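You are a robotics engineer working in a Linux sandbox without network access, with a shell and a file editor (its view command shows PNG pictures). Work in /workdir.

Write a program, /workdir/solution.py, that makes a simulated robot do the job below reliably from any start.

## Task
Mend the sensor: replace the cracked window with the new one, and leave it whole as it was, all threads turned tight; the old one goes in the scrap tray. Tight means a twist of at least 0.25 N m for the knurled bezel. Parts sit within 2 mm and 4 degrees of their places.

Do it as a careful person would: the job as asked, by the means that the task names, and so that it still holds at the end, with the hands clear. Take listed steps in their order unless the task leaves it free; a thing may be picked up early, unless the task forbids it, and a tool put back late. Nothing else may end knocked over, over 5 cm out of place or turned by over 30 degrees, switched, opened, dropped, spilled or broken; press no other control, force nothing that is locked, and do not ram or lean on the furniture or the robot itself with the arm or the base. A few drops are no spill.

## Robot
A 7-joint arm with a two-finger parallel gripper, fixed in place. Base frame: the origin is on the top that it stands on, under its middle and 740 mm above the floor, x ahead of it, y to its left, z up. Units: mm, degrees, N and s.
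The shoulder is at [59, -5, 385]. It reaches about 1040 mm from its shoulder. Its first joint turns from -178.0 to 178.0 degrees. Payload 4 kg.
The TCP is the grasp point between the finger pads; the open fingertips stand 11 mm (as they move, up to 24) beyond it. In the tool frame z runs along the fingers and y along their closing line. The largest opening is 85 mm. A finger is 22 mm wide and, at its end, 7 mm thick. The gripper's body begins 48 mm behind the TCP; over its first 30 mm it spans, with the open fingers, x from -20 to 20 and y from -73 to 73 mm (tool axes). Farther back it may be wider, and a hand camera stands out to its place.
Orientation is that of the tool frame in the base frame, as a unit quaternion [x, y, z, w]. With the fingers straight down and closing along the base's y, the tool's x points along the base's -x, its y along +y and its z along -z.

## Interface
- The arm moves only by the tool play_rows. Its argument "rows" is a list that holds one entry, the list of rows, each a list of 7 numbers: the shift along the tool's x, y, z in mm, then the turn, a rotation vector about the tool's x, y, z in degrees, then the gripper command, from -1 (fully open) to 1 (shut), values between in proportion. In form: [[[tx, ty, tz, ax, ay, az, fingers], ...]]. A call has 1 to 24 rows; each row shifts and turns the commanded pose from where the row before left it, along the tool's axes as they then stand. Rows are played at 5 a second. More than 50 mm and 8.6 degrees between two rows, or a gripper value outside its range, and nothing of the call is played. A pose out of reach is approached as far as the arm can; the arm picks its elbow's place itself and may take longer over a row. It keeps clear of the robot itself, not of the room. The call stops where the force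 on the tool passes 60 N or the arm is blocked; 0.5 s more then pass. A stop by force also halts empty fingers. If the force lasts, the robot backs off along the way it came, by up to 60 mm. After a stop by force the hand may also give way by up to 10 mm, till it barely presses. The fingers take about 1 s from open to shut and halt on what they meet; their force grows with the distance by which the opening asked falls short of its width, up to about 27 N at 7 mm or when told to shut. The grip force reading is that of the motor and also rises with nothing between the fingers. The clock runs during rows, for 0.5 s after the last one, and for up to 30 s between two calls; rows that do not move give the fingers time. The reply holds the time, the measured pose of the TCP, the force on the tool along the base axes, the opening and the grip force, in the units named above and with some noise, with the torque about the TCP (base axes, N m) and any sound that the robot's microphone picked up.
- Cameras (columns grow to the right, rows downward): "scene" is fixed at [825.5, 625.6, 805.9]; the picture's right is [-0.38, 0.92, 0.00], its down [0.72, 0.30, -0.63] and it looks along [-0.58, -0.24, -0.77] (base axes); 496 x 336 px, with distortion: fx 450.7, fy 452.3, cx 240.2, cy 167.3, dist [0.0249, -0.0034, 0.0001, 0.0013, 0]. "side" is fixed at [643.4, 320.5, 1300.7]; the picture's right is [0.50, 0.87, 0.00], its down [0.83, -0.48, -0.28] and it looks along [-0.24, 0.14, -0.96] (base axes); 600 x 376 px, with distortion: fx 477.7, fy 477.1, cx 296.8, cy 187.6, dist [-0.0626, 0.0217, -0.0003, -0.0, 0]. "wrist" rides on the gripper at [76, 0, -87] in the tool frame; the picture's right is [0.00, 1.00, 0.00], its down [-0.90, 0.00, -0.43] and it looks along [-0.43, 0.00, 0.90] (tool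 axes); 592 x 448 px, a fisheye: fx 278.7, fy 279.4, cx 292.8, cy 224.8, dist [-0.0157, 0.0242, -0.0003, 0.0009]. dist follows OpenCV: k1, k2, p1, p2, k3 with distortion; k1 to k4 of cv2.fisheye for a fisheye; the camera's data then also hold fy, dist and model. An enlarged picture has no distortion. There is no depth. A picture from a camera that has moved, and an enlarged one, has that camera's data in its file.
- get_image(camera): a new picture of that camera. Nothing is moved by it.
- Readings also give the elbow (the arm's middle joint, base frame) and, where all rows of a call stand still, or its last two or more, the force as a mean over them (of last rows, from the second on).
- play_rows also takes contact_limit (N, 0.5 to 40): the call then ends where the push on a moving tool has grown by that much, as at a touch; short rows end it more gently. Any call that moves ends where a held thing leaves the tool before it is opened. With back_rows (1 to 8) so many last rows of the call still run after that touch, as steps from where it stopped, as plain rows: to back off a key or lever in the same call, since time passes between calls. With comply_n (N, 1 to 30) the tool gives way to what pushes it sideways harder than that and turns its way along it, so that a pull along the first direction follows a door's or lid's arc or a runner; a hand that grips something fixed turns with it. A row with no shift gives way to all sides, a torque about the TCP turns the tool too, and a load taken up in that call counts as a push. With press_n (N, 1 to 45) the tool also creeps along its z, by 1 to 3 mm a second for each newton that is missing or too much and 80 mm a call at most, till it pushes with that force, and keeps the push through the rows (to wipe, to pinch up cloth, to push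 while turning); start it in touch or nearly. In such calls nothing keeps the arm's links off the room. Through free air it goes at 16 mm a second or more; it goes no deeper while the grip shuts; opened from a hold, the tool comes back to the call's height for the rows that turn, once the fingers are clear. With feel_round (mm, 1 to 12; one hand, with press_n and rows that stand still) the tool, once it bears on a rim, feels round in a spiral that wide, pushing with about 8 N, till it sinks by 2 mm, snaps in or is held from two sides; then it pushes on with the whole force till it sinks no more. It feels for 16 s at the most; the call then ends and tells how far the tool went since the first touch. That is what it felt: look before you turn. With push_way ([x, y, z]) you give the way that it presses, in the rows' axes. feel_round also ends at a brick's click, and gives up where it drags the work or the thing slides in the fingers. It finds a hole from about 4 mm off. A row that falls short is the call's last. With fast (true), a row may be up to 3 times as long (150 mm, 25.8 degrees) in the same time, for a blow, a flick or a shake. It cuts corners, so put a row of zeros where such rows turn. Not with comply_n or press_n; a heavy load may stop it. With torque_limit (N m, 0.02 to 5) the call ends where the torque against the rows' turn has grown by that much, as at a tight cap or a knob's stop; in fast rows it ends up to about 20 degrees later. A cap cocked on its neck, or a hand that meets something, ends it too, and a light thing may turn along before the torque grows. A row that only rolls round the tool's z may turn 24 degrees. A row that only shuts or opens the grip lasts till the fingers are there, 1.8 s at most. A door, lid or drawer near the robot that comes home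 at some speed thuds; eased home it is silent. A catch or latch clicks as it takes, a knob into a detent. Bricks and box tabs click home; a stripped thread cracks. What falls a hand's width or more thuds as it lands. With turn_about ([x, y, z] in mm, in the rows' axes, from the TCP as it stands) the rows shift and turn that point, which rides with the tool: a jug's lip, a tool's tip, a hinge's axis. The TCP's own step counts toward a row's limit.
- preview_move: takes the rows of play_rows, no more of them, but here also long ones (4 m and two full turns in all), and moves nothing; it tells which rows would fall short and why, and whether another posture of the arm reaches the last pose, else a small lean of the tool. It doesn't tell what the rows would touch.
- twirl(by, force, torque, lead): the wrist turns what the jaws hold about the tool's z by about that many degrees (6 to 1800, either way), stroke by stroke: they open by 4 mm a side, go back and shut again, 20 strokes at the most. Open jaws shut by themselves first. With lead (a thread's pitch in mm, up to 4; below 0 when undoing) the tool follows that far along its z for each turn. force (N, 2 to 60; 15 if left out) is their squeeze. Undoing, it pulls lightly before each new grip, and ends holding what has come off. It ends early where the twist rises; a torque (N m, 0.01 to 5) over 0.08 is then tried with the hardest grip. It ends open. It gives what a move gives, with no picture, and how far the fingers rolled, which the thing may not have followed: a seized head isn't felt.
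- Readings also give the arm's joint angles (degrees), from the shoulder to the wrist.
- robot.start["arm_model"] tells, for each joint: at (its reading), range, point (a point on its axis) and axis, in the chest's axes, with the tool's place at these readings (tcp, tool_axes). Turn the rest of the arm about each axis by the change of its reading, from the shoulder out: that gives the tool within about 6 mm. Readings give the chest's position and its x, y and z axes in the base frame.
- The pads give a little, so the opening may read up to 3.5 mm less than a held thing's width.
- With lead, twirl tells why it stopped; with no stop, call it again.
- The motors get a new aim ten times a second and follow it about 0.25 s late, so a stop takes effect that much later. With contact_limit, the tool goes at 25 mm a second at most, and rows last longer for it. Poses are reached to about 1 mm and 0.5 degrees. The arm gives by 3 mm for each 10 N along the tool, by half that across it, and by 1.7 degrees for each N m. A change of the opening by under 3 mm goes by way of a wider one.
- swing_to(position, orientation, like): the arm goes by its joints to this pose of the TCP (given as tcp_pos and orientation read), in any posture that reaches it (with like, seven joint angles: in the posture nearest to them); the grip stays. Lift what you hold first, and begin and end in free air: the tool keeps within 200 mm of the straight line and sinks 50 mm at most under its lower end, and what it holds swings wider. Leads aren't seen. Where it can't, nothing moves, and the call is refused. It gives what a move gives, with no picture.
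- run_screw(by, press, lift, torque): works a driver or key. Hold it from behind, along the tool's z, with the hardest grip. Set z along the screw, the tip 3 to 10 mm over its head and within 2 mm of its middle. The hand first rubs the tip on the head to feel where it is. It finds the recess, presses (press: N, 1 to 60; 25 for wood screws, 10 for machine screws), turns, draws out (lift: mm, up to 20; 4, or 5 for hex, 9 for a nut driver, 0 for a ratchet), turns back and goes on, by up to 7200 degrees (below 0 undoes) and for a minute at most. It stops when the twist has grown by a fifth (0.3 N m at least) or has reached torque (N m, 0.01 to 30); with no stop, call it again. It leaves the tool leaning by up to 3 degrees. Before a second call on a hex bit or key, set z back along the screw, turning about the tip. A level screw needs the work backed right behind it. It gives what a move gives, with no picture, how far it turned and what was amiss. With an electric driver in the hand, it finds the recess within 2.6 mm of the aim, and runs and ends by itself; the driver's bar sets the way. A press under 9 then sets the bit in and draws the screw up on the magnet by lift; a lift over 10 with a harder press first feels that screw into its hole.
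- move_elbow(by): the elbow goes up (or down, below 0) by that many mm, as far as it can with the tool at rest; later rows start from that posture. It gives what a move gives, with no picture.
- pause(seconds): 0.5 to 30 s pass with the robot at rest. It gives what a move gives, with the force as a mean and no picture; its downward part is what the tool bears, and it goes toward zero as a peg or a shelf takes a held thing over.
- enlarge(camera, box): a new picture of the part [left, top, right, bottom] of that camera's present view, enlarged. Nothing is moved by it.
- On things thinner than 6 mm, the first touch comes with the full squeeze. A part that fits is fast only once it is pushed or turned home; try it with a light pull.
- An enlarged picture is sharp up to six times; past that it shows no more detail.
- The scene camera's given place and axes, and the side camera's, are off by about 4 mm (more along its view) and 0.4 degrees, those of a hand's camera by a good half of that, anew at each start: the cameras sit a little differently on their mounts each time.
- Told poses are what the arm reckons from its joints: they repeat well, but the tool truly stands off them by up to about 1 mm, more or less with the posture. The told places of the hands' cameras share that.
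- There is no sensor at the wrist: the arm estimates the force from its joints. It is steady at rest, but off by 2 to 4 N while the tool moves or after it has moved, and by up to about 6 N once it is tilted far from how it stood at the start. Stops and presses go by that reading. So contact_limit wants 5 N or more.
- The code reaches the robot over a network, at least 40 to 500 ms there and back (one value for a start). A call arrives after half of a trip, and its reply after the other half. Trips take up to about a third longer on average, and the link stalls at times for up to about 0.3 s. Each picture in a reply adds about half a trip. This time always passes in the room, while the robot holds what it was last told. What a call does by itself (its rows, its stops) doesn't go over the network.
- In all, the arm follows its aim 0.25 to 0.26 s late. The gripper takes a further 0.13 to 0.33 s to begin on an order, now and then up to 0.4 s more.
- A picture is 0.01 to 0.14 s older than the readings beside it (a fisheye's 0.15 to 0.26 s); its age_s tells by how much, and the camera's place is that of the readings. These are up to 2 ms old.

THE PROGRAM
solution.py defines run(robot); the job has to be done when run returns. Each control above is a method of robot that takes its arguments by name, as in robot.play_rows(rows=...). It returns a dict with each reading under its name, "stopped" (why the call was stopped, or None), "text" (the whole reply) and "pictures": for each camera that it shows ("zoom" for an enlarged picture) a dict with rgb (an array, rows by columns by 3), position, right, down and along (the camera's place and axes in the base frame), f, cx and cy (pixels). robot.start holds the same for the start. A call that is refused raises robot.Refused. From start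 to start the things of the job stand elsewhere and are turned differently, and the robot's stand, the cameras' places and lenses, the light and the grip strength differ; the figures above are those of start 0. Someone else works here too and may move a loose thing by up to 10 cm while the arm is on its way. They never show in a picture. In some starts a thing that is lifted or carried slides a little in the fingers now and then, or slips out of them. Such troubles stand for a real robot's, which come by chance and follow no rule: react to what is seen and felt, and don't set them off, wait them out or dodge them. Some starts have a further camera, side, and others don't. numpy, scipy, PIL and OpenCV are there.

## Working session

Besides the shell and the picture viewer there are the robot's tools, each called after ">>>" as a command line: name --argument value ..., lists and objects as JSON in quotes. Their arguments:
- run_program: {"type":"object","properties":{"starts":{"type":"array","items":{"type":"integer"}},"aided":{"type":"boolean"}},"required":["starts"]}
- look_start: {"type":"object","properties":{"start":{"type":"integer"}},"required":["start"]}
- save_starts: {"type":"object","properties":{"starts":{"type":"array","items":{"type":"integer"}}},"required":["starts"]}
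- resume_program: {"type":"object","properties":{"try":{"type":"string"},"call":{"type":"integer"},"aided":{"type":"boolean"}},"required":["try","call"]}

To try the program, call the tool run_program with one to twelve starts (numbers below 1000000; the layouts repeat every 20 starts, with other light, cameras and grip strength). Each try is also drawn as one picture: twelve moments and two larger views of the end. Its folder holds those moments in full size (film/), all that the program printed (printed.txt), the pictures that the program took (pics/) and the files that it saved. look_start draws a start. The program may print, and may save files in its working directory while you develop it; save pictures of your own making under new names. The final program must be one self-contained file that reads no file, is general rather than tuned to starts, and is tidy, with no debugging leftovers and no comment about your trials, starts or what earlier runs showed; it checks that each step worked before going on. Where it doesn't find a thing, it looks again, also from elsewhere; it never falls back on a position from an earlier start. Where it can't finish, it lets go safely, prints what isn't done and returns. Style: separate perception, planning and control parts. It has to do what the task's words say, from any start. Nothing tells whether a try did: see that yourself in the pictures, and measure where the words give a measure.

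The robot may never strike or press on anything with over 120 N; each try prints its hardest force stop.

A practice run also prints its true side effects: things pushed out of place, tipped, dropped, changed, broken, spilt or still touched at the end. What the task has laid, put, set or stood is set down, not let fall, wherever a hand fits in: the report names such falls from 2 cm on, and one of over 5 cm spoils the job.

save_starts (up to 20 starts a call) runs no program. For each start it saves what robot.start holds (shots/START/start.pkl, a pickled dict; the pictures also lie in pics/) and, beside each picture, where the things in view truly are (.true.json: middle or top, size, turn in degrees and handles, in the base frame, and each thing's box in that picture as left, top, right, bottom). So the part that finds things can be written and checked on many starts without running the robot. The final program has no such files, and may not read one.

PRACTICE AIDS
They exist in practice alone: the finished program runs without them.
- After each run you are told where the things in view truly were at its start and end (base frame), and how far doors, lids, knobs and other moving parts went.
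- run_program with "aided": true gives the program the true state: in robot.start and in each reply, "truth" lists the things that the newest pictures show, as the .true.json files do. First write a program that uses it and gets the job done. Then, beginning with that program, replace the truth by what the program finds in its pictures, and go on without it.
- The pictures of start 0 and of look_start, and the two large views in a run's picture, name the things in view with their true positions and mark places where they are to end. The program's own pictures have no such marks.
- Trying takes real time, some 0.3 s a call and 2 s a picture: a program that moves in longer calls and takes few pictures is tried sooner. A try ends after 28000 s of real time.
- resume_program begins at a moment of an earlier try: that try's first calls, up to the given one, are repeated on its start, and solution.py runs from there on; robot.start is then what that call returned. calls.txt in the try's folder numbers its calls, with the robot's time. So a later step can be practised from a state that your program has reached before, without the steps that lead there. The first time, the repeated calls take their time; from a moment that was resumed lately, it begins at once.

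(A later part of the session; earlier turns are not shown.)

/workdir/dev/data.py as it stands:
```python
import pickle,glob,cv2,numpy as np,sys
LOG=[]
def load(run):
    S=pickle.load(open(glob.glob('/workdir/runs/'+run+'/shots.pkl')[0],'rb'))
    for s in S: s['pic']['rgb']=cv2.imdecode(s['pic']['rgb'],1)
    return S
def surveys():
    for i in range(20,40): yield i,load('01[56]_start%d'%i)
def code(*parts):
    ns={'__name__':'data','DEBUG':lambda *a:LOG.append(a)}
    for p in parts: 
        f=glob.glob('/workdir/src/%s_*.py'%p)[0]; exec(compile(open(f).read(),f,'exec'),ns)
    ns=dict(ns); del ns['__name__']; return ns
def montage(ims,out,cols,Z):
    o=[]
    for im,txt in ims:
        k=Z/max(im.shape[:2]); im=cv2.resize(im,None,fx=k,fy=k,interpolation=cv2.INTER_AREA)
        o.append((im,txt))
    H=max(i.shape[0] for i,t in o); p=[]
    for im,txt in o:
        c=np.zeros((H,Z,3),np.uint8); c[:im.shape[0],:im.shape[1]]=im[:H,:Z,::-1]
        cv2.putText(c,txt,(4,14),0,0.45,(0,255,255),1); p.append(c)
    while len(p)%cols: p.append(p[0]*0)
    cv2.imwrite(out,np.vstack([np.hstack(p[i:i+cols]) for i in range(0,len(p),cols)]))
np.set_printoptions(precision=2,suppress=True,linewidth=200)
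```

```bash
cd /workdir && cat src/b_perception.py
```

```text
# ---------------------------------------------------------------------------
# Perception: what one picture shows
# ---------------------------------------------------------------------------

EDGE_DIRECTIONS = 12
EDGE_CONTRAST = 0.008
CELL_PIXELS = 5


class View:
    """A picture together with the place and the lens of its camera."""

    def __init__(self, picture, shift=0.0, table_tint=None):
        self.picture = picture
        self.position = np.array(picture["position"], float) + shift
        self.axes = np.array([picture[key] for key in ("right", "down", "along")], float)
        self.rgb = np.asarray(picture["rgb"], np.float32)
        self.table_tint = self._commonest_green() if table_tint is None else table_tint

    def pixels(self, local):
        """Pixels of points that are given in the camera's own axes."""
        lens = self.picture
        across = np.maximum(np.linalg.norm(local[..., :2], axis=-1, keepdims=True), 1e-9)
        angle = np.arctan2(across, local[..., 2:])
        if lens.get("model") == "fisheye":
            spread, terms = angle, lens["dist"]
        else:
            spread, terms = np.tan(np.minimum(angle, 1.0)), lens.get("dist", ())[:2]
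        spread = spread * (1 + sum(k * spread ** (2 * n + 2) for n, k in enumerate(terms)))
        focal = [lens["f"], lens.get("fy", lens["f"])]
        return local[..., :2] * spread / across * focal + [lens["cx"], lens["cy"]]

    def project(self, points):
        return self.pixels((points - self.position) @ self.axes.T)

    def shift_by_pixels(self, place, shift):
        """The point, as high as the place, that shows so many pixels from it."""
        ray = place - self.position
        ray = ray / (ray @ self.axes[2]) + shift @ self.axes[:2] / self.picture["f"]
        return self.at_height(self.position + ray, place[2])

    def at_height(self, place, z):
        """The point at this height on the line of sight through a place."""
        ray = place - self.position
        return self.position + ray * (z - self.position[2]) / ray[2]

    def scale(self, place):
        """Pixels for each mm at a place."""
        return self.picture["f"] / np.linalg.norm(place - self.position)

    @cached_property
    def tint(self):
        """Green over red, green over blue and brightness, all as logarithms."""
        light = np.log(cv2.GaussianBlur(self.rgb, (0, 0), 0.7) + 8)
        red, green, blue = np.moveaxis(light, -1, 0)
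        return np.stack([green - red, green - blue, green], axis=-1)

    def _commonest_green(self):
        tints = self.tint.reshape(-1, 3)
        tints = tints[(tints[:, 0] + tints[:, 1] > 0.16) & (tints[:, 2] > 4.2)]
        counts, steps, _ = np.histogram2d(tints[:, 0], tints[:, 1], 32, [[0, 0.32], [0, 0.32]])
        peak = np.unravel_index(ndimage.gaussian_filter(counts, 1).argmax(), counts.shape)
        near = flat_distance(tints, steps[list(peak)] + 0.005) < 0.04
        return np.median(tints[near], axis=0) if near.sum() > 2000 else np.array([0.15, 0.11, 5.0])

    @cached_property
    def colours(self):
        """The colour class of each pixel, judged against the table top."""
        unred, unblue, bright = np.moveaxis(self.tint - self.table_tint, -1, 0)
        full_red, _, full_blue = np.moveaxis(self.rgb > 240, -1, 0)  # glare turns orange yellow and blue cyan
        tests = {UNSEEN: self.rgb.max(axis=-1) < 4,
                 TABLE: (np.hypot(unred, unblue) < 0.07) & (bright > -0.75),
                 ORANGE: (unred < -0.5) & (unblue > 0.2) & (bright > -1.4) | full_red & (unblue > 0.3),
                 RED: (unred < -0.5) & (unblue < 0.05),
                 BLUE: (unred > 0.05) & (unblue < -0.35) | full_blue & (unred > 0.1),
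                 DARK: bright < -0.5}
        return np.select(list(tests.values()), list(tests), PALE).astype(np.uint8)

    def colours_at(self, points):
        return sample(self.colours, self.project(points), order=0)

    @cached_property
    def glare(self):
        """1 where the picture is burnt out, so that no edge can show; else 0."""
        return cv2.erode(np.uint8(cv2.blur(self.rgb.min(axis=-1), (3, 3)) > 245), np.ones((5, 5), np.uint8))

    @cached_property
    def slopes(self):
        """Relative change of light for each pixel to the right and down, in its strongest colour."""
        light = np.log(cv2.GaussianBlur(self.rgb, (0, 0), 1.3) + 40)
        right, down = (cv2.Sobel(light, -1, *way, scale=1 / 8) for way in ((1, 0), (0, 1)))
        strongest = np.hypot(right, down).argmax(axis=-1)[..., None]
        return [np.take_along_axis(slope, strongest, -1)[..., 0] for slope in (right, down)]

    @cached_property
    def edge_cells(self):
        """For each direction, a coarse map of how plainly an edge runs across it."""
        normals = circle(1, 0, 2 * EDGE_DIRECTIONS)[:EDGE_DIRECTIONS, :2]
        reach = np.ones((2 * CELL_PIXELS - 1,) * 2, np.uint8)
        maps = [cv2.blur(plainness(*self.slopes, normal).astype(np.float32), (3, 3)) for normal in normals]
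        return np.array([cv2.dilate(each, reach)[::CELL_PIXELS, ::CELL_PIXELS] for each in maps])


def sample(image, pixels, order=1):
    return ndimage.map_coordinates(image, [pixels[..., 1], pixels[..., 0]], order=order)


def plainness(right, down, normal):
    """From 0 to 1: how plainly these slopes show an edge with this normal."""
    across = right * normal[..., 0] + down * normal[..., 1]
    along = down * normal[..., 0] - right * normal[..., 1]
    return across ** 2 / (across ** 2 + 6 * along ** 2 + EDGE_CONTRAST ** 2)


def frame_of(place, eye):
    """Axes of a part, with the first one toward the eye."""
    side = unit(np.cross(place.axis, eye - place.centre) + 1e-6)
    return np.array([np.cross(side, place.axis), side, place.axis])


def outline(part, place, view, spacing):
    """The edges of a part that a view can see.

    Gives points on them, told from the part's middle, the normals there in
    the picture, and the share of the part's girth that each point stands for.
    """
    frame = frame_of(place, view.position)
    eye = frame @ (view.position - place.centre)
    top, radius = part.rim
    rings = []
    for height in [np.copysign(top, eye[2])] if part.sunk else [top, -top]:
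        ring = circle(radius, height, int(2 * np.pi * radius / spacing))
        rings.append(ring[((eye[2] - height) * height > 0) | (ring[:, 0] * eye[0] > radius ** 2)])
    for height, bore in part.bores if abs(eye[2]) > part.height else ():
        ring = circle(bore, height, int(2 * np.pi * bore / spacing))
        for other_height, other_bore in part.bores:
            share = (other_height - height) / (eye[2] - height)
            if share > 0:
                ring = ring[flat_distance(ring + share * (eye - ring), (0, 0)) < other_bore]
        rings.append(ring)
    points = np.vstack(rings)
    ways = unit(np.cross(UP, points))
    if eye[0] > radius and not part.sunk:
        angle = np.degrees(np.arccos(radius / eye[0]))
        flanks = [radius * heading(side * angle) + height * UP
                  for side in (1, -1) for height in np.arange(-top, top, spacing)]
        points, ways = np.vstack([points, flanks]), np.vstack([ways, [UP] * len(flanks)])
    points, ways = points @ frame, ways @ frame
    steps = view.project(place.centre + points + ways) - view.project(place.centre + points)
    shares = np.linalg.norm(steps, axis=1) / view.scale(place.centre) * spacing / (np.pi * part.width)
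    return points, unit(steps[:, ::-1] * [1, -1]), shares


def wall_points(part, place, view):
    """Points in the wall of a part, which show its colour from any side."""
    top, radius = part.rim
    wall = np.vstack([circle(radius - 2, height, 12) for height in (1 - top, 0, top - 1)])
    return place.centre + wall @ frame_of(place, view.position)


def slide_over(part, guesses, view, radius):
    """Slide each guess over the picture to where it matches best; give the best ones first."""
    reach = int(radius * view.scale(guesses[0].centre) / CELL_PIXELS) + 1
    coloured = np.isin(view.colours, part.colours)[None, ::CELL_PIXELS, ::CELL_PIXELS]
    layers = np.concatenate([view.edge_cells, coloured])
    last = np.array(layers.shape[:0:-1]) - 1
    windows = np.lib.stride_tricks.sliding_window_view(
        np.pad(layers, [(0, 0), (reach, reach), (reach, reach)]), (2 * reach + 1,) * 2, (1, 2))
    found = []
    for guess in guesses:
        points, normals, shares = outline(part, guess, view, 3.0)
        wall = wall_points(part, guess, view)
        layer = np.rint(np.arctan2(normals[:, 1], normals[:, 0]) / np.pi * EDGE_DIRECTIONS)
        layer = np.append(layer.astype(int) % EDGE_DIRECTIONS, [EDGE_DIRECTIONS] * len(wall))
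        cells = np.rint(view.project(np.vstack([guess.centre + points, wall])) / CELL_PIXELS)
        columns, rows = np.clip(cells, 0, last).astype(int).T
        edges, colours = np.split(windows[layer, rows, columns], [len(points)])
        merits = 2.5 * np.tensordot(np.float32(shares / shares.sum()), edges, 1)
        _, merit, _, best = cv2.minMaxLoc(merits + np.minimum(colours.mean(axis=0), 0.7))
        centre = view.shift_by_pixels(guess.centre, CELL_PIXELS * (np.array(best) - reach))
        found.append((merit, Place(centre, guess.axis)))
    return [place for _, place in sorted(found, key=lambda entry: -entry[0])]


def nearest_edges(view, pixels, normals, reach, favour=0.3):
    """Where the best edge lies along each normal, in pixels, and how plain it is."""
    offsets = np.arange(-reach, reach, 0.25)
    lines = pixels[:, None] + offsets[:, None] * normals[:, None]
    aside = 3 * normals[:, None, ::-1] * [1, -1]
    right, down = (sample(slope, np.array([lines - aside, lines, lines + aside])).mean(axis=0)
                   for slope in view.slopes)
    plain = plainness(right, down, normals[:, None])
    strength = ndimage.gaussian_filter1d(np.hypot(right, down), 3, axis=1)
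    crest = strength >= ndimage.maximum_filter1d(strength, 3, axis=1, mode="constant", cval=np.inf)
    best = (crest * plain * strength ** favour * (1 - 0.6 * (offsets / reach) ** 2)).argmax(axis=1)
    return offsets[best], (crest * plain)[np.arange(len(pixels)), best]


def snap_to_edges(part, place, view):
    """Draw a rough place onto the edges in the picture; give it with its merit and support."""
    scale = view.scale(place.centre)
    for reach in (3.0, 2.5, 2.0, 1.4, 1.0, 0.7):
        points, normals, shares = outline(part, place, view, 1.5)
        pixels = view.project(place.centre + points)
        offsets, plain = nearest_edges(view, pixels, normals, max(reach * scale, 2.5), reach / 4)
        tilt_axes = frame_of(place, view.position)[:2] / part.rim[1]

        def misses(step):
            moved = place.centre + step[:3] + points + np.cross(step[3:] @ tilt_axes, points)
            miss = (((view.project(moved) - pixels) * normals).sum(axis=1) - offsets) / scale
            return np.append(miss * plain, 0.05 * step)

        step = least_squares(misses, np.zeros(5), loss="cauchy", f_scale=0.25 * reach, max_nfev=12).x
        place = Place(place.centre + step[:3], Rotation.from_rotvec(step[3:] @ tilt_axes).apply(place.axis))
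    points, normals, shares = outline(part, place, view, 1.5)
    pixels = view.project(place.centre + points)
    _, plain = nearest_edges(view, pixels, normals, max(0.5 * scale, 2.0))
    shares = shares * (1 - 0.4 * sample(view.glare, pixels, order=0))
    return place, shares @ (plain - 0.3), shares @ plain / shares.sum()


def fit_part(part, guesses, view, radius, held=False):
    """The place of the part in an enlarged view, or None.

    It is sought within a radius of each guess; the first guess is the likeliest.
    Unless it is held, it has to show its face or stand apart from other things.
    """
    rough = slide_over(part, guesses, view, radius)
    centred = [Place(view.at_height(rough[0].centre, guess.centre[2]), guess.axis) for guess in rough[30:]]
    likely = slide_over(part, rough[:30] + centred, view, 9.0)[:6 + len(guesses) // 100]
    if len(guesses) > 1:
        likely += slide_over(part, guesses[:1], view, radius)
    fits = [snap_to_edges(part, place, view) for place in [guesses[0], *likely]]
    fits = [fit for fit in fits if held or shows_face(fit[0], view) or bare_share(part, fit[0], view) > 0.75]
    if not fits:
        return None
    place = max(fits, key=lambda fit: fit[1])[0]
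    fits.append(snap_to_edges(part, Place(place.centre, -place.axis), view))
    place, _, support = max(fits, key=lambda fit: fit[1])
    coloured = np.isin(view.colours_at(wall_points(part, place, view)), part.colours).mean()
    DEBUG("fit", part.name, place.centre, place.axis, support, coloured)
    if support < 0.52 or coloured < (0.55 if support < 0.7 else 0.4):
        return None
    if part.sunk and abs(place.centre[2] - part.seat) < 5:  # a face alone tells its distance poorly
        place = Place(view.at_height(place.centre, part.seat), place.axis)
    return Place(place.centre, -place.axis) if part.reversible and place.axis[2] < 0 else place


def as_seen_at(part, place):
    """The part as it shows at a place: a window in the sensor is sunk in its socket."""
    return replace(part, sunk=part.reversible and abs(place.centre[2] - part.seat) < 5)


def resting_guesses(part, near, view):
    """The ways in which a part can lie on the table, on the line of sight through a place."""
    flat, on_edge = (view.at_height(near, size / 2) for size in (part.height, part.width))
    return [Place(flat, UP), Place(flat, -UP)] + [Place(on_edge, axis) for axis in circle(1, 0, 36)]


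def tumbled_guesses(near, view):
    """Any attitude at any height up to the top of the sensor, on the line of sight through a place."""
    axes = np.vstack([circle(np.sin(tilt), np.cos(tilt), 1 + int(24 * np.sin(tilt)))
                      for tilt in np.linspace(0, np.pi, 13)])
    axes = [axis for axis in axes if shows_face(Place(near, axis), view)]
    return [Place(view.at_height(near, z), axis) for z in range(8, 130, 10) for axis in axes]


def shows_face(place, view):
    """Whether a view sees the round face of a part; from the side it looks like any block."""
    return abs(place.axis @ unit(view.position - place.centre)) > 0.2


def bare_share(part, place, view):
    """How much of what surrounds a part in a view is bare table or tray."""
    return np.isin(view.colours_at(place.centre + circle(part.width / 2 + 20, 0, 24)), (TABLE, ORANGE)).mean()


def glares(part, place, view):
    """Whether the picture is burnt out over much of a part's place."""
    face = np.vstack([circle(share * part.width / 2, part.height / 2, 16) for share in (0.3, 0.6, 0.9)])
    return sample(view.glare, view.project(place.centre + face), order=0).mean() > 0.2


def windows_like(place, view):
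    """The windows that an upturned glass may belong to: by its cracks one of them, both if it glares."""
    step = 0.15
    across = np.mgrid[-11.5:11.5:step, -11.5:11.5:step].T
    glass = view.project(place.centre + WINDOW.height / 2 * UP + across @ np.eye(2, 3))
    within = np.linalg.norm(across, axis=-1) < 11.5
    colours = sample(view.colours, glass, order=0)[within]
    if np.isin(colours, (DARK, BLUE, TABLE)).mean() > 0.4:
        return []
    lines = ndimage.white_tophat(sample(view.tint[..., 2], glass), size=int(1.8 / step)) > 0.25
    if lines[within].sum() * step ** 2 > 5.0:
        return [OLD_WINDOW]
    return [WINDOW] if (colours == RED).mean() > 0.4 else [WINDOW, OLD_WINDOW]


# ---------------------------------------------------------------------------
# Perception: the table top as wide pictures show it
# ---------------------------------------------------------------------------

MAP_STEP = 4.0
MAP_CORNER = np.array([-500.0, -1100.0])
MAP = np.moveaxis(np.mgrid[0:400, 0:550], 0, -1) * MAP_STEP @ np.eye(2, 3) + point(MAP_CORNER, 0)


def ring_share(mask, inner, outer):
    """For each map cell, the share of a ring round it that the mask covers."""
    reach = int(outer / MAP_STEP)
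    distance = np.hypot(*np.mgrid[-reach:reach + 1, -reach:reach + 1]) * MAP_STEP
    ring = (distance >= inner) & (distance <= outer)
    return cv2.filter2D(mask.astype(np.float32), -1, ring / ring.sum())


def likely_places(part, view):
    """Places at which the colours of a wide view suggest the part, each with a score."""
    radius = part.width / 2
    if part is HEAD:
        height = part.seat + part.height / 2
        marks = [((DARK,), 19, 28, 0.7), ((RED, PALE), 0, 13, 0.7), ((BLUE,), 10, 16, 0.3),
                 ((BLUE,), 35, 110, 2.0), ((TABLE,), 90, 130, 0.5), ((TABLE,), 0, 26, -1.0)]
    else:
        height = part.height
        marks = [(part.colours, 0.5 * radius, radius, 1.0), ((TABLE,), radius + 14, radius + 30, 0.5),
                 (part.colours, radius + 14, radius + 30, -1.0)]
        if RED in part.colours:
            marks += [((RED,), 0, 10, 0.4), ((RED,), 20, 40, -1.0)]
    colours = view.colours_at(MAP + height * UP)
    score = sum(weight * ring_share(np.isin(colours, kinds), inner, outer)
                for kinds, inner, outer, weight in marks)
    peaks = (score == ndimage.maximum_filter(score, 15)) & (score > 0.45)
    return list(zip(score[peaks], MAP[peaks] + height * UP))


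@dataclass(frozen=True, eq=False)
class Tray:
    centre: np.ndarray
    yaw: float

    def margin(self, points):
        """How far these points lie inside its outline."""
        offsets = points - self.centre
        return np.minimum(TRAY_LENGTH / 2 - np.abs(offsets @ heading(self.yaw)),
                          TRAY_WIDTH / 2 - np.abs(offsets @ heading(self.yaw + 90)))


def find_tray(view):
    """The orange scrap tray, if a wide view shows most of it; else None."""
    share = ring_share(view.colours_at(MAP) == ORANGE, 0, TRAY_WIDTH / 2)
    nearby = np.moveaxis(np.mgrid[-45:46, -45:46], 0, -1) * MAP_STEP @ np.eye(2, 3)
    cells = nearby + MAP.reshape(-1, 3)[share.argmax()]
    colours = view.colours_at(cells + 0.75 * TRAY_HEIGHT * UP)
    orange, table = 1.0 * (colours == ORANGE), 1.0 * (colours == TABLE)
    fits = []
    for yaw in range(0, 180, 5):
        margin = Tray(np.zeros(3), yaw).margin(nearby)
        inside, around = 1.0 * (margin > 0), 0.5 * ((margin <= 0) & (margin > -16))
        score = cv2.filter2D(orange, -1, inside - around) - cv2.filter2D(table, -1, 2 * inside - around)
        fits.append((score.max(), Tray(cells.reshape(-1, 3)[score.argmax()], yaw)))
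    tray = max(fits, key=lambda fit: fit[0])[1]
    inside = tray.margin(cells) > 0
    return tray if orange[inside].mean() > 0.6 and table[inside].mean() < 0.08 else None


def height_limits(views):
    """For each map cell, how high things there can be at most.

    A point behind which a camera sees the table top is free, and so is all
    that lies over it.
    """
    tops = np.full(MAP.shape[:2], 280.0)
    unknown = np.ones(tops.shape, bool)
    for z in (0, 10, 20, 30, 45, 60, 80, 100, 125, 150, 180, 210, 240):
        free = np.zeros_like(unknown)
        free[unknown] = np.any([view.colours_at(MAP[unknown] + z * UP) == TABLE for view in views], axis=0)
        free = ndimage.binary_opening(free | ~unknown, np.ones((3, 3))) & unknown
        tops[free] = z
        unknown &= ~free
    return tops


# ---------------------------------------------------------------------------
# Perception: taking pictures
# ---------------------------------------------------------------------------

class Eyes:
    """Takes pictures and finds parts in them; moves nothing."""

    def __init__(self, robot, arm):
        self.robot, self.arm = robot, arm
        self.latest = {name: View(picture) for name, picture in robot.start["pictures"].items()}
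        self.fixed_cameras = [name for name in self.latest if name != "wrist"]
        wrist, back = self.latest["wrist"], arm.rot.inv()
        self.mount, self.mount_axes = back.apply(wrist.position - arm.pos), back.apply(wrist.axes)
        self.mount_error = np.zeros(3)

    def _shift(self, camera):
        return self.arm.rot.apply(self.mount_error) if camera == "wrist" else 0.0

    def wide(self, camera="wrist"):
        picture = self.robot.get_image(camera=camera)["pictures"][camera]
        self.latest[camera] = View(picture, self._shift(camera))
        return self.latest[camera]

    def close(self, centre, radius, camera="wrist"):
        """An enlarged view of all within a radius of a point, or None if that is out of sight."""
        wide = self.latest[camera]
        if camera == "wrist":
            local = self.mount_axes @ (self.arm.rot.inv().apply(centre - self.arm.pos) - self.mount)
        else:
            local = wide.axes @ (centre - wide.position)
        size, middle = np.array(wide.rgb.shape[1::-1]), wide.pixels(local)
        if (middle < 0).any() or (middle > size).any():
            return None
        half = min(round(wide.picture["f"] * radius / np.linalg.norm(local)), size.min() // 2)
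        middle = np.clip(np.rint(middle), half, size - half)
        box = [int(edge) for edge in (*(middle - half), *(middle + half))]
        picture = self.robot.enlarge(camera=camera, box=box)["pictures"]["zoom"]
        return View(picture, self._shift(camera), wide.table_tint)

    def measure(self, part, expected):
        """The place of a part that lies within a few mm of the expected one, or None."""
        view = self.close(expected.centre, 45.0)
        return view and fit_part(as_seen_at(part, expected), [expected], view, 10.0)

    def sight(self, part, near, camera="wrist"):
        """The place of a part that lies near a point in any attitude, or None; and the view."""
        view = self.close(near.centre, 65.0, camera)
        if view is None:
            return None, None
        if part is HEAD:
            return fit_part(part, [near], view, 40.0), view
        guesses = [near] + resting_guesses(part, near.centre, view)
        place = fit_part(as_seen_at(part, near), guesses, view, 40.0)
        if place is None or not lies_square(part, place, view):
            place = fit_part(part, tumbled_guesses(near.centre, view), view, 40.0) or place
        return place, view

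    def in_hand(self, part, expected):
        """The place of the held part in the tool's axes, given the expected one, or None."""
        pos, rot = self.arm.pos, self.arm.rot
        centre = pos + rot.apply(expected.centre)
        view = self.close(centre, 50.0)
        guesses = [Place(view.at_height(centre, centre[2] + sag),
                         (rot * Rotation.from_euler("y", swivel, degrees=True)).apply(expected.axis))
                   for sag in (0, -5, -10, 5) for swivel in sorted(range(-50, 51, 10), key=abs)]
        place = fit_part(part, guesses, view, 20.0, held=True)
        return place and Place(rot.inv().apply(place.centre - pos), rot.inv().apply(place.axis))

    def calibrate(self, sightings):
        """Learn how the hand camera sits from sightings of the closed sensor, each a tool turn and a
        point; give the middle of the bezel and the worst disagreement."""
        terms = np.vstack([np.hstack([np.eye(3, 2), -rot.as_matrix()]) for rot, _ in sightings])
        seen = np.concatenate([centre - HEAD.seat * UP for _, centre in sightings])
        answer = np.linalg.lstsq(terms, seen, rcond=None)[0]
        self.mount_error = self.mount_error + answer[2:]
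        return point(answer, HEAD.seat), np.abs(terms @ answer - seen).max()


def lies_square(part, place, view):
    """Whether a part lies flat or on edge on the table, or flat at the height of its seat."""
    slack = 0.025 * np.linalg.norm(place.centre - view.position)
    if place.tilt < 5 and abs(place.centre[2] - part.seat) < slack:
        return True
    return abs((place.tilt + 45) % 90 - 45) < 5 and abs(lowest(part, place)) < slack
```

>>> run_program --starts '[1010,1011,1012,1013,1014,1015,1016,1017,1018,1019]'

```text
start 1010: the program ran to its end; ended at 557 s after 266 calls; force stops 0; side effects: none; picture: runs/046_start1010/film.png
truly, at the start (base frame, mm): new window middle [538.0, 171.0, 8.0], turned -169.0 degrees; seal ring middle [550.0, 90.0, 88.0], turned 0.0 degrees; knurled bezel middle [550.0, 90.0, 83.0], turned 0.0 degrees; cracked window middle [550.0, 90.0, 80.0], turned 0.0 degrees; scrap tray inside top [833.0, 52.0, 4.0], turned 4.0 degrees; service leaflet middle [550.0, 417.0, 133.0], turned -14.0 degrees; scrap tray middle [833.0, 52.0, 14.0], turned 4.0 degrees
truly, at the end (base frame, mm): new window middle [550.0, 90.0, 80.0], turned 114.0 degrees; seal ring middle [551.0, 90.0, 88.0], turned -1.0 degrees; knurled bezel middle [550.0, 90.0, 83.0], turned 172.0 degrees; cracked window middle [835.0, 52.0, 12.0], turned 9.0 degrees; scrap tray inside top [833.0, 52.0, 4.0], turned 4.0 degrees; scrap tray middle [833.0, 52.0, 14.0], turned 4.0 degrees; wipe carton middle [1020.0, 250.0, 30.0], turned -8.0 degrees; bezel carton middle [920.0, 420.0, 30.0], turned 3.0 degrees
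The bezel bears a twist of 0.75 N m.
The window is replaced, the bezel is tight and the old window lies in the tray.

start 1011: the program ran to its end; ended at 568 s after 278 calls; force stops 0; side effects: none; picture: runs/046_start1011/film.png
truly, at the start (base frame, mm): new window middle [400.0, 181.0, 8.0], turned -38.0 degrees; seal ring middle [550.0, 140.0, 88.0], turned 0.0 degrees; knurled bezel middle [550.0, 140.0, 83.0], turned 0.0 degrees; cracked window middle [550.0, 140.0, 80.0], turned 0.0 degrees; scrap tray inside top [788.0, 65.0, 4.0], turned -19.0 degrees; scrap tray middle [788.0, 65.0, 14.0], turned -19.0 degrees; service leaflet middle [605.0, 383.0, 133.0], turned 16.0 degrees
truly, at the end (base frame, mm): seal ring middle [550.0, 140.0, 88.0], turned -62.0 degrees; knurled bezel middle [550.0, 140.0, 83.0], turned 173.0 degrees; cracked window middle [790.0, 64.0, 12.0], turned -4.0 degrees; scrap tray inside top [788.0, 65.0, 4.0], turned -19.0 degrees; scrap tray middle [788.0, 65.0, 14.0], turned -19.0 degrees; wipe carton middle [1020.0, 300.0, 30.0], turned -8.0 degrees; service leaflet middle [605.0, 383.0, 133.0], turned 16.0 degrees
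The bezel bears a twist of 0.67 N m.
The window is replaced, the bezel is tight and the old window lies in the tray.

start 1012: the program ran to its end; ended at 726 s after 322 calls; force stops 0; side effects: none; picture: runs/046_start1012/film.png
truly, at the start (base frame, mm): new window middle [578.0, 265.0, 8.0], turned 90.0 degrees; seal ring middle [550.0, 190.0, 88.0], turned 0.0 degrees; knurled bezel middle [550.0, 190.0, 83.0], turned 0.0 degrees; cracked window middle [550.0, 190.0, 80.0], turned 0.0 degrees; scrap tray inside top [719.0, 180.0, 4.0], turned -6.0 degrees; scrap tray middle [719.0, 180.0, 14.0], turned -6.0 degrees
truly, at the end (base frame, mm): new window middle [551.0, 190.0, 80.0], turned -156.0 degrees; seal ring middle [550.0, 190.0, 88.0], turned 54.0 degrees; knurled bezel middle [550.0, 190.0, 83.0], turned 172.0 degrees; cracked window middle [723.0, 180.0, 12.0], turned 54.0 degrees; scrap tray inside top [719.0, 180.0, 4.0], turned -6.0 degrees; scrap tray middle [719.0, 180.0, 14.0], turned -6.0 degrees; service leaflet middle [625.0, 432.0, 133.0], turned -2.0 degrees; wipe carton middle [1020.0, 350.0, 30.0], turned -8.0 degrees; bezel carton middle [920.0, 520.0, 30.0], turned 3.0 degrees
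Trying again, as the seal ring has shifted in the fingers.
The bezel bears a twist of 0.45 N m.
The window is replaced, the bezel is tight and the old window lies in the tray.

start 1013: the program ran to its end; ended at 594 s after 285 calls; force stops 0; side effects: none; picture: runs/046_start1013/film.png
truly, at the start (base frame, mm): new window middle [543.0, -53.0, 8.0], turned 115.0 degrees; seal ring middle [500.0, 90.0, 88.0], turned 0.0 degrees; knurled bezel middle [500.0, 90.0, 83.0], turned 0.0 degrees; cracked window middle [500.0, 90.0, 80.0], turned 0.0 degrees; scrap tray inside top [784.0, 115.0, 4.0], turned 9.0 degrees
truly, at the end (base frame, mm): new window middle [500.0, 90.0, 80.0], turned 132.0 degrees; seal ring middle [500.0, 90.0, 88.0], turned 32.0 degrees; knurled bezel middle [500.0, 90.0, 83.0], turned 179.0 degrees; cracked window middle [788.0, 117.0, 12.0], turned 27.0 degrees; scrap tray inside top [784.0, 115.0, 4.0], turned 9.0 degrees; scrap tray middle [784.0, 115.0, 14.0], turned 9.0 degrees; wipe carton middle [970.0, 250.0, 30.0], turned -8.0 degrees; bezel carton middle [870.0, 420.0, 30.0], turned 3.0 degrees; service leaflet middle [509.0, 395.0, 133.0], turned 10.0 degrees
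Trying again, as a part slipped out of the fingers.
The bezel bears a twist of 0.46 N m.
The window is replaced, the bezel is tight and the old window lies in the tray.

start 1014: the program ran to its end; ended at 616 s after 283 calls; force stops 0; side effects: none; picture: runs/046_start1014/film.png
truly, at the start (base frame, mm): new window middle [270.0, 238.0, 8.0], turned 79.0 degrees; seal ring middle [450.0, 190.0, 88.0], turned 0.0 degrees; knurled bezel middle [450.0, 190.0, 83.0], turned 0.0 degrees; cracked window middle [450.0, 190.0, 80.0], turned 0.0 degrees; scrap tray inside top [713.0, 106.0, 4.0], turned -26.0 degrees; service leaflet middle [398.0, 462.0, 133.0], turned -14.0 degrees
truly, at the end (base frame, mm): new window middle [450.0, 190.0, 80.0], turned 58.0 degrees; seal ring middle [450.0, 190.0, 88.0], turned 44.0 degrees; knurled bezel middle [450.0, 190.0, 83.0], turned 172.0 degrees; cracked window middle [712.0, 108.0, 12.0], turned 28.0 degrees; scrap tray inside top [714.0, 106.0, 4.0], turned -26.0 degrees; scrap tray middle [714.0, 106.0, 14.0], turned -26.0 degrees; wipe carton middle [920.0, 350.0, 30.0], turned -8.0 degrees
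The bezel bears a twist of 0.52 N m.
The window is replaced, the bezel is tight and the old window lies in the tray.

start 1015: the program ran to its end; ended at 597 s after 343 calls; force stops 0; side effects: none; picture: runs/046_start1015/film.png
truly, at the start (base frame, mm): new window middle [450.0, 244.0, 8.0], turned 112.0 degrees; seal ring middle [550.0, 190.0, 88.0], turned 0.0 degrees; knurled bezel middle [550.0, 190.0, 83.0], turned 0.0 degrees; cracked window middle [550.0, 190.0, 80.0], turned 0.0 degrees; scrap tray inside top [747.0, 195.0, 4.0], turned -19.0 degrees; service leaflet middle [504.0, 451.0, 133.0], turned -13.0 degrees; seal carton middle [170.0, 510.0, 30.0], turned -4.0 degrees; window carton middle [80.0, 340.0, 30.0], turned 7.0 degrees
truly, at the end (base frame, mm): new window middle [550.0, 190.0, 80.0], turned 146.0 degrees; seal ring middle [550.0, 190.0, 88.0], turned 33.0 degrees; knurled bezel middle [550.0, 190.0, 83.0], turned -61.0 degrees; cracked window middle [745.0, 192.0, 12.0], turned 53.0 degrees; scrap tray inside top [747.0, 195.0, 4.0], turned -19.0 degrees; scrap tray middle [747.0, 195.0, 14.0], turned -19.0 degrees; wipe carton middle [1020.0, 350.0, 30.0], turned -8.0 degrees; service leaflet middle [504.0, 451.0, 133.0], turned -13.0 degrees; bezel carton middle [920.0, 520.0, 30.0], turned 3.0 degrees
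Trying again, as a part slipped out of the fingers.
The bezel bears a twist of 0.72 N m.
The window is replaced, the bezel is tight and the old window lies in the tray.

start 1016: the program ran to its end; ended at 530 s after 268 calls; force stops 0; side effects: none; picture: runs/046_start1016/film.png
truly, at the start (base frame, mm): new window middle [355.0, 274.0, 8.0], turned -174.0 degrees; seal ring middle [550.0, 190.0, 88.0], turned 0.0 degrees; knurled bezel middle [550.0, 190.0, 83.0], turned 0.0 degrees; cracked window middle [550.0, 190.0, 80.0], turned 0.0 degrees; scrap tray inside top [804.0, 136.0, 4.0], turned -22.0 degrees; service leaflet middle [580.0, 523.0, 133.0], turned 13.0 degrees
truly, at the end (base frame, mm): seal ring middle [551.0, 190.0, 88.0], turned 14.0 degrees; knurled bezel middle [550.0, 190.0, 83.0], turned 175.0 degrees; cracked window middle [801.0, 136.0, 12.0], turned -13.0 degrees; scrap tray inside top [804.0, 136.0, 4.0], turned -22.0 degrees; scrap tray middle [804.0, 136.0, 14.0], turned -22.0 degrees; wipe carton middle [1020.0, 350.0, 30.0], turned -8.0 degrees; bezel carton middle [920.0, 520.0, 30.0], turned 3.0 degrees; service leaflet middle [580.0, 523.0, 133.0], turned 13.0 degrees
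The bezel bears a twist of 0.55 N m.
The window is replaced, the bezel is tight and the old window lies in the tray.

start 1017: the program ran to its end; ended at 507 s after 277 calls; force stops 0; side effects: none; picture: runs/046_start1017/film.png
truly, at the start (base frame, mm): new window middle [107.0, 795.0, 8.0], turned -133.0 degrees; seal ring middle [190.0, 550.0, 88.0], turned -90.0 degrees; knurled bezel middle [190.0, 550.0, 83.0], turned -90.0 degrees; cracked window middle [190.0, 550.0, 80.0], turned -90.0 degrees; scrap tray inside top [179.0, 254.0, 4.0], turned -113.0 degrees; bezel carton middle [520.0, 180.0, 30.0], turned -87.0 degrees; service leaflet middle [533.0, 508.0, 133.0], turned -76.0 degrees; wipe carton middle [350.0, 80.0, 30.0], turned -98.0 degrees
truly, at the end (base frame, mm): new window middle [190.0, 550.0, 80.0], turned -141.0 degrees; seal ring middle [191.0, 550.0, 88.0], turned -119.0 degrees; knurled bezel middle [190.0, 550.0, 83.0], turned 79.0 degrees; cracked window middle [183.0, 256.0, 12.0], turned -117.0 degrees; scrap tray inside top [179.0, 254.0, 4.0], turned -113.0 degrees; scrap tray middle [179.0, 254.0, 14.0], turned -113.0 degrees; wipe carton middle [350.0, 80.0, 30.0], turned -98.0 degrees; bezel carton middle [520.0, 180.0, 30.0], turned -87.0 degrees; service leaflet middle [533.0, 508.0, 133.0], turned -76.0 degrees
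The bezel bears a twist of 0.79 N m.
The window is replaced, the bezel is tight and the old window lies in the tray.

start 1018: the program ran to its end; ended at 553 s after 276 calls; force stops 0; side effects: none; picture: runs/046_start1018/film.png
truly, at the start (base frame, mm): new window middle [379.0, 21.0, 8.0], turned 126.0 degrees; seal ring middle [500.0, 90.0, 88.0], turned 0.0 degrees; knurled bezel middle [500.0, 90.0, 83.0], turned 0.0 degrees; cracked window middle [500.0, 90.0, 80.0], turned 0.0 degrees; scrap tray inside top [786.0, 120.0, 4.0], turned -16.0 degrees
truly, at the end (base frame, mm): new window middle [500.0, 90.0, 80.0], turned 133.0 degrees; seal ring middle [501.0, 90.0, 88.0], turned -5.0 degrees; knurled bezel middle [500.0, 90.0, 83.0], turned 172.0 degrees; cracked window middle [788.0, 119.0, 12.0], turned -3.0 degrees; scrap tray inside top [786.0, 120.0, 4.0], turned -16.0 degrees; scrap tray middle [786.0, 120.0, 14.0], turned -16.0 degrees; wipe carton middle [970.0, 250.0, 30.0], turned -8.0 degrees; bezel carton middle [870.0, 420.0, 30.0], turned 3.0 degrees; service leaflet middle [548.0, 415.0, 133.0], turned 13.0 degrees
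The bezel bears a twist of 0.78 N m.
The window is replaced, the bezel is tight and the old window lies in the tray.

start 1019: the program ran to its end; ended at 580 s after 293 calls; force stops 0; side effects: none; picture: runs/046_start1019/film.png
truly, at the start (base frame, mm): new window middle [435.0, 201.0, 8.0], turned -70.0 degrees; seal ring middle [500.0, 90.0, 88.0], turned 0.0 degrees; knurled bezel middle [500.0, 90.0, 83.0], turned 0.0 degrees; cracked window middle [500.0, 90.0, 80.0], turned 0.0 degrees; scrap tray inside top [680.0, 8.0, 4.0], turned -1.0 degrees
truly, at the end (base frame, mm): new window middle [500.0, 90.0, 80.0], turned -11.0 degrees; knurled bezel middle [500.0, 90.0, 83.0], turned 171.0 degrees; cracked window middle [665.0, 29.0, 12.0], turned 7.0 degrees; scrap tray inside top [680.0, 8.0, 4.0], turned -1.0 degrees; scrap tray middle [680.0, 8.0, 14.0], turned -1.0 degrees; service leaflet middle [521.0, 398.0, 133.0], turned 17.0 degrees; wipe carton middle [970.0, 250.0, 30.0], turned -8.0 degrees
The bezel bears a twist of 0.65 N m.
The window is replaced, the bezel is tight and the old window lies in the tray.
```

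```bash
cd /workdir && for s in 1011 1013 1015 1016 1019; do echo "== $s"; ls runs/046_start$s; cat runs/046_start$s/printed.txt; ls runs/046_start$s/pics | tail -12 | tr '\n' ' '; echo; done; cat dev/ov.py
```

```text
== 1011
calls.txt
film
film.png
pics
printed.txt
solution.py
The bezel bears a twist of 0.67 N m.
The window is replaced, the bezel is tight and the old window lies in the tray.
205_zoom.json 205_zoom.png 212_zoom.json 212_zoom.png 222_zoom.json 222_zoom.png 258_zoom.json 258_zoom.png 317_zoom.json 317_zoom.png 318_wrist.json 318_wrist.png 
== 1013
calls.txt
film
film.png
pics
printed.txt
solution.py
Trying again, as a part slipped out of the fingers.
The bezel bears a twist of 0.46 N m.
The window is replaced, the bezel is tight and the old window lies in the tray.
214_zoom.json 214_zoom.png 222_zoom.json 222_zoom.png 232_zoom.json 232_zoom.png 268_zoom.json 268_zoom.png 325_zoom.json 325_zoom.png 326_wrist.json 326_wrist.png 
== 1015
calls.txt
film
film.png
pics
printed.txt
solution.py
Trying again, as a part slipped out of the fingers.
The bezel bears a twist of 0.72 N m.
The window is replaced, the bezel is tight and the old window lies in the tray.
264_zoom.json 264_zoom.png 271_zoom.json 271_zoom.png 283_zoom.json 283_zoom.png 322_zoom.json 322_zoom.png 383_zoom.json 383_zoom.png 384_wrist.json 384_wrist.png 
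== 1016
calls.txt
film
film.png
pics
printed.txt
solution.py
The bezel bears a twist of 0.55 N m.
The window is replaced, the bezel is tight and the old window lies in the tray.
191_zoom.json 191_zoom.png 199_zoom.json 199_zoom.png 211_zoom.json 211_zoom.png 246_zoom.json 246_zoom.png 306_zoom.json 306_zoom.png 307_wrist.json 307_wrist.png 
== 1019
calls.txt
film
film.png
pics
printed.txt
solution.py
The bezel bears a twist of 0.65 N m.
The window is replaced, the bezel is tight and the old window lies in the tray.
217_zoom.json 217_zoom.png 231_zoom.json 231_zoom.png 267_zoom.json 267_zoom.png 329_zoom.json 329_zoom.png 332_zoom.json 332_zoom.png 333_wrist.json 333_wrist.png 
# ov.py cols size run:pic ... : overlay the logged fits on their pictures
from data import *
import re
globals().update(code('a','b'))
PARTS={'sensor':HEAD,'bezel':BEZEL,'seal':SEAL,'new':WINDOW,'cracked':OLD_WINDOW}
num=lambda s:[float(x) for x in re.findall(r'-?\d+\.?\d*',s)]
_c={}
def shot(run,i):
    if run not in _c:
        _c.clear(); _c[run]=load(run)
    S=_c[run]; err=np.zeros(3); fits=[]; cur=None
    for l in open(glob.glob('/workdir/runs/'+run)[0]+'/trace.txt'):
        if ' PIC ' in l:
            cur=int(l.split(' PIC ')[1].split()[0])
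            if cur>i: break
        if '# CAL' in l and cur<i: err=np.array(num(l)[3:6])
        if '# fit' in l and cur==i: v=num(l); fits.append((PARTS[l.split()[2]],Place(np.array(v[:3]),unit(np.array(v[3:6])))))
    s=S[i]; wide=[w for w in S[:i+1] if w['cam']==s['src']][-1]
    return View(s['pic'],Rotation.from_quat(s['quat']).apply(err) if s['src']=='wrist' else 0.,View(wide['pic']).table_tint),fits,s
def draw(view,fits,crop=True):
    im=view.rgb.astype(np.uint8).copy()
    for (part,place),col in zip(fits,[(255,255,0),(0,255,255),(255,0,255)]):
        pts,_,_=outline(part,place,view,2.5)
        for q in view.project(place.centre+pts): cv2.circle(im,tuple(int(round(v*16)) for v in q),20,col,-1,cv2.LINE_AA,4)
    if crop and fits:
        c=view.project(fits[0][1].centre).astype(int); h=int(view.scale(fits[0][1].centre)*38); im=im[max(c[1]-h,0):c[1]+h,max(c[0]-h,0):c[0]+h]
    return im
if __name__=='__main__':
    ims=[]
    for a in sys.argv[3:]:
        r,i=a.split(':'); r=r.replace('_','_start'); v,f,_=shot(r,int(i.rstrip('w'))); ims.append((draw(v,f,not i.endswith('w')),a))
    montage(ims,'/workdir/dev/t.png',int(sys.argv[1]),int(sys.argv[2]))
```

View /workdir/runs/046_start1015/film.png

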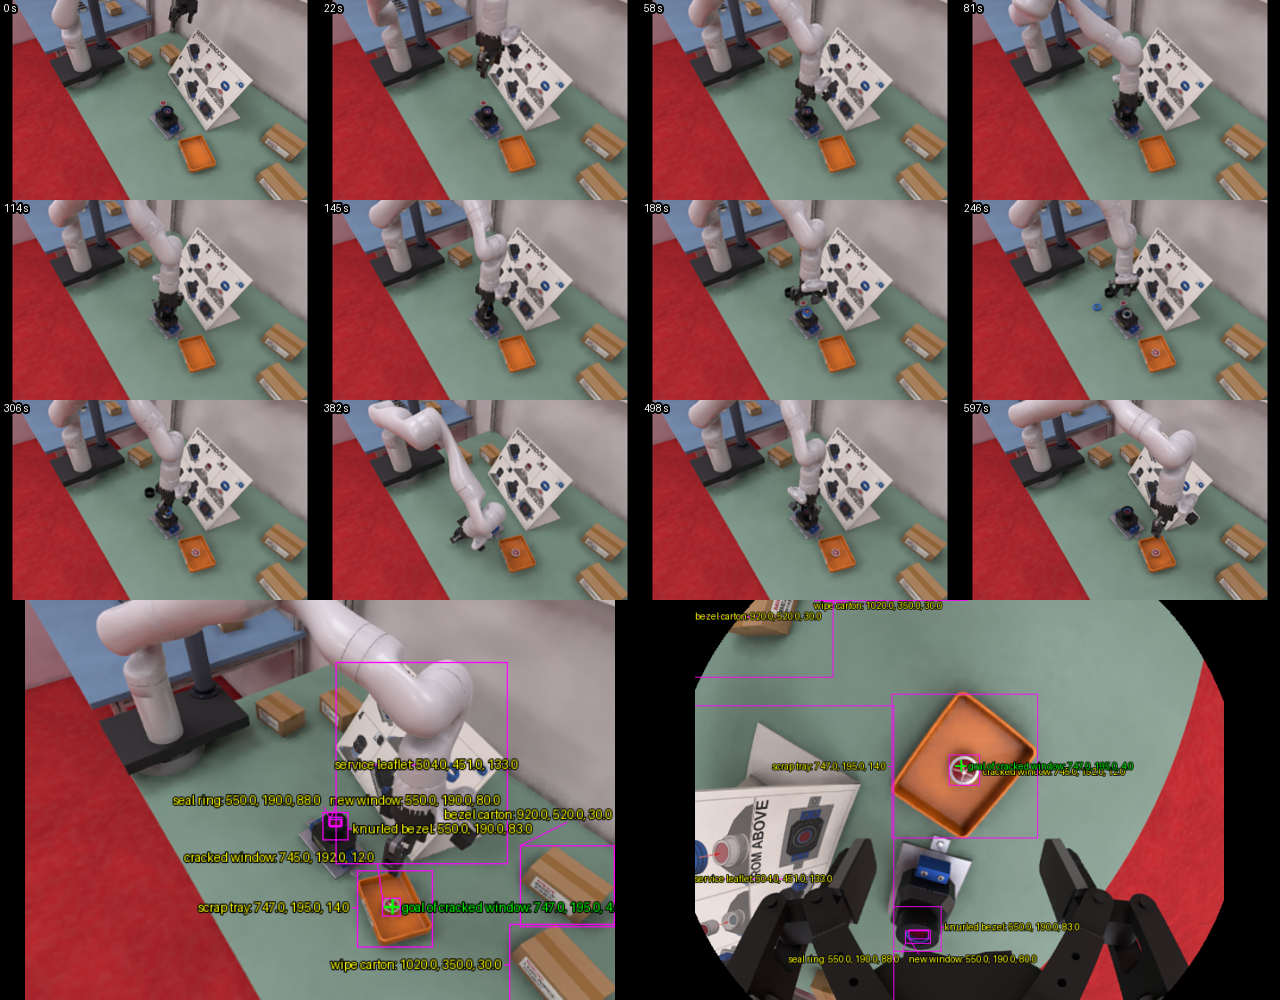

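```bash
cd /workdir && cat > dev/endviews.py <<'E'
import sys,glob,json,cv2,numpy as np,os
ims=[]
for d in sorted(glob.glob('/workdir/runs/%s_start*'%sys.argv[1])):
    z=sorted(glob.glob(d+'/pics/*_zoom.png'))
    n=[int(os.path.basename(p)[:3]) for p in z]
    gaps=[(n[i+1]-n[i],i) for i in range(len(n)-1)]
    i=[i for g,i in gaps if g>45][-1]
    im=cv2.resize(cv2.imread(z[i]),(320,320),interpolation=cv2.INTER_AREA)
    cv2.putText(im,d.split('start')[-1],(5,20),0,0.7,(0,255,255),2); ims.append(im)
while len(ims)%4: ims.append(np.zeros_like(ims[0]))
cv2.imwrite('/workdir/dev/ends.png',np.vstack([np.hstack(ims[i:i+4]) for i in range(0,len(ims),4)]))
E
python3 dev/endviews.py 046
```

```text
(no output)
```

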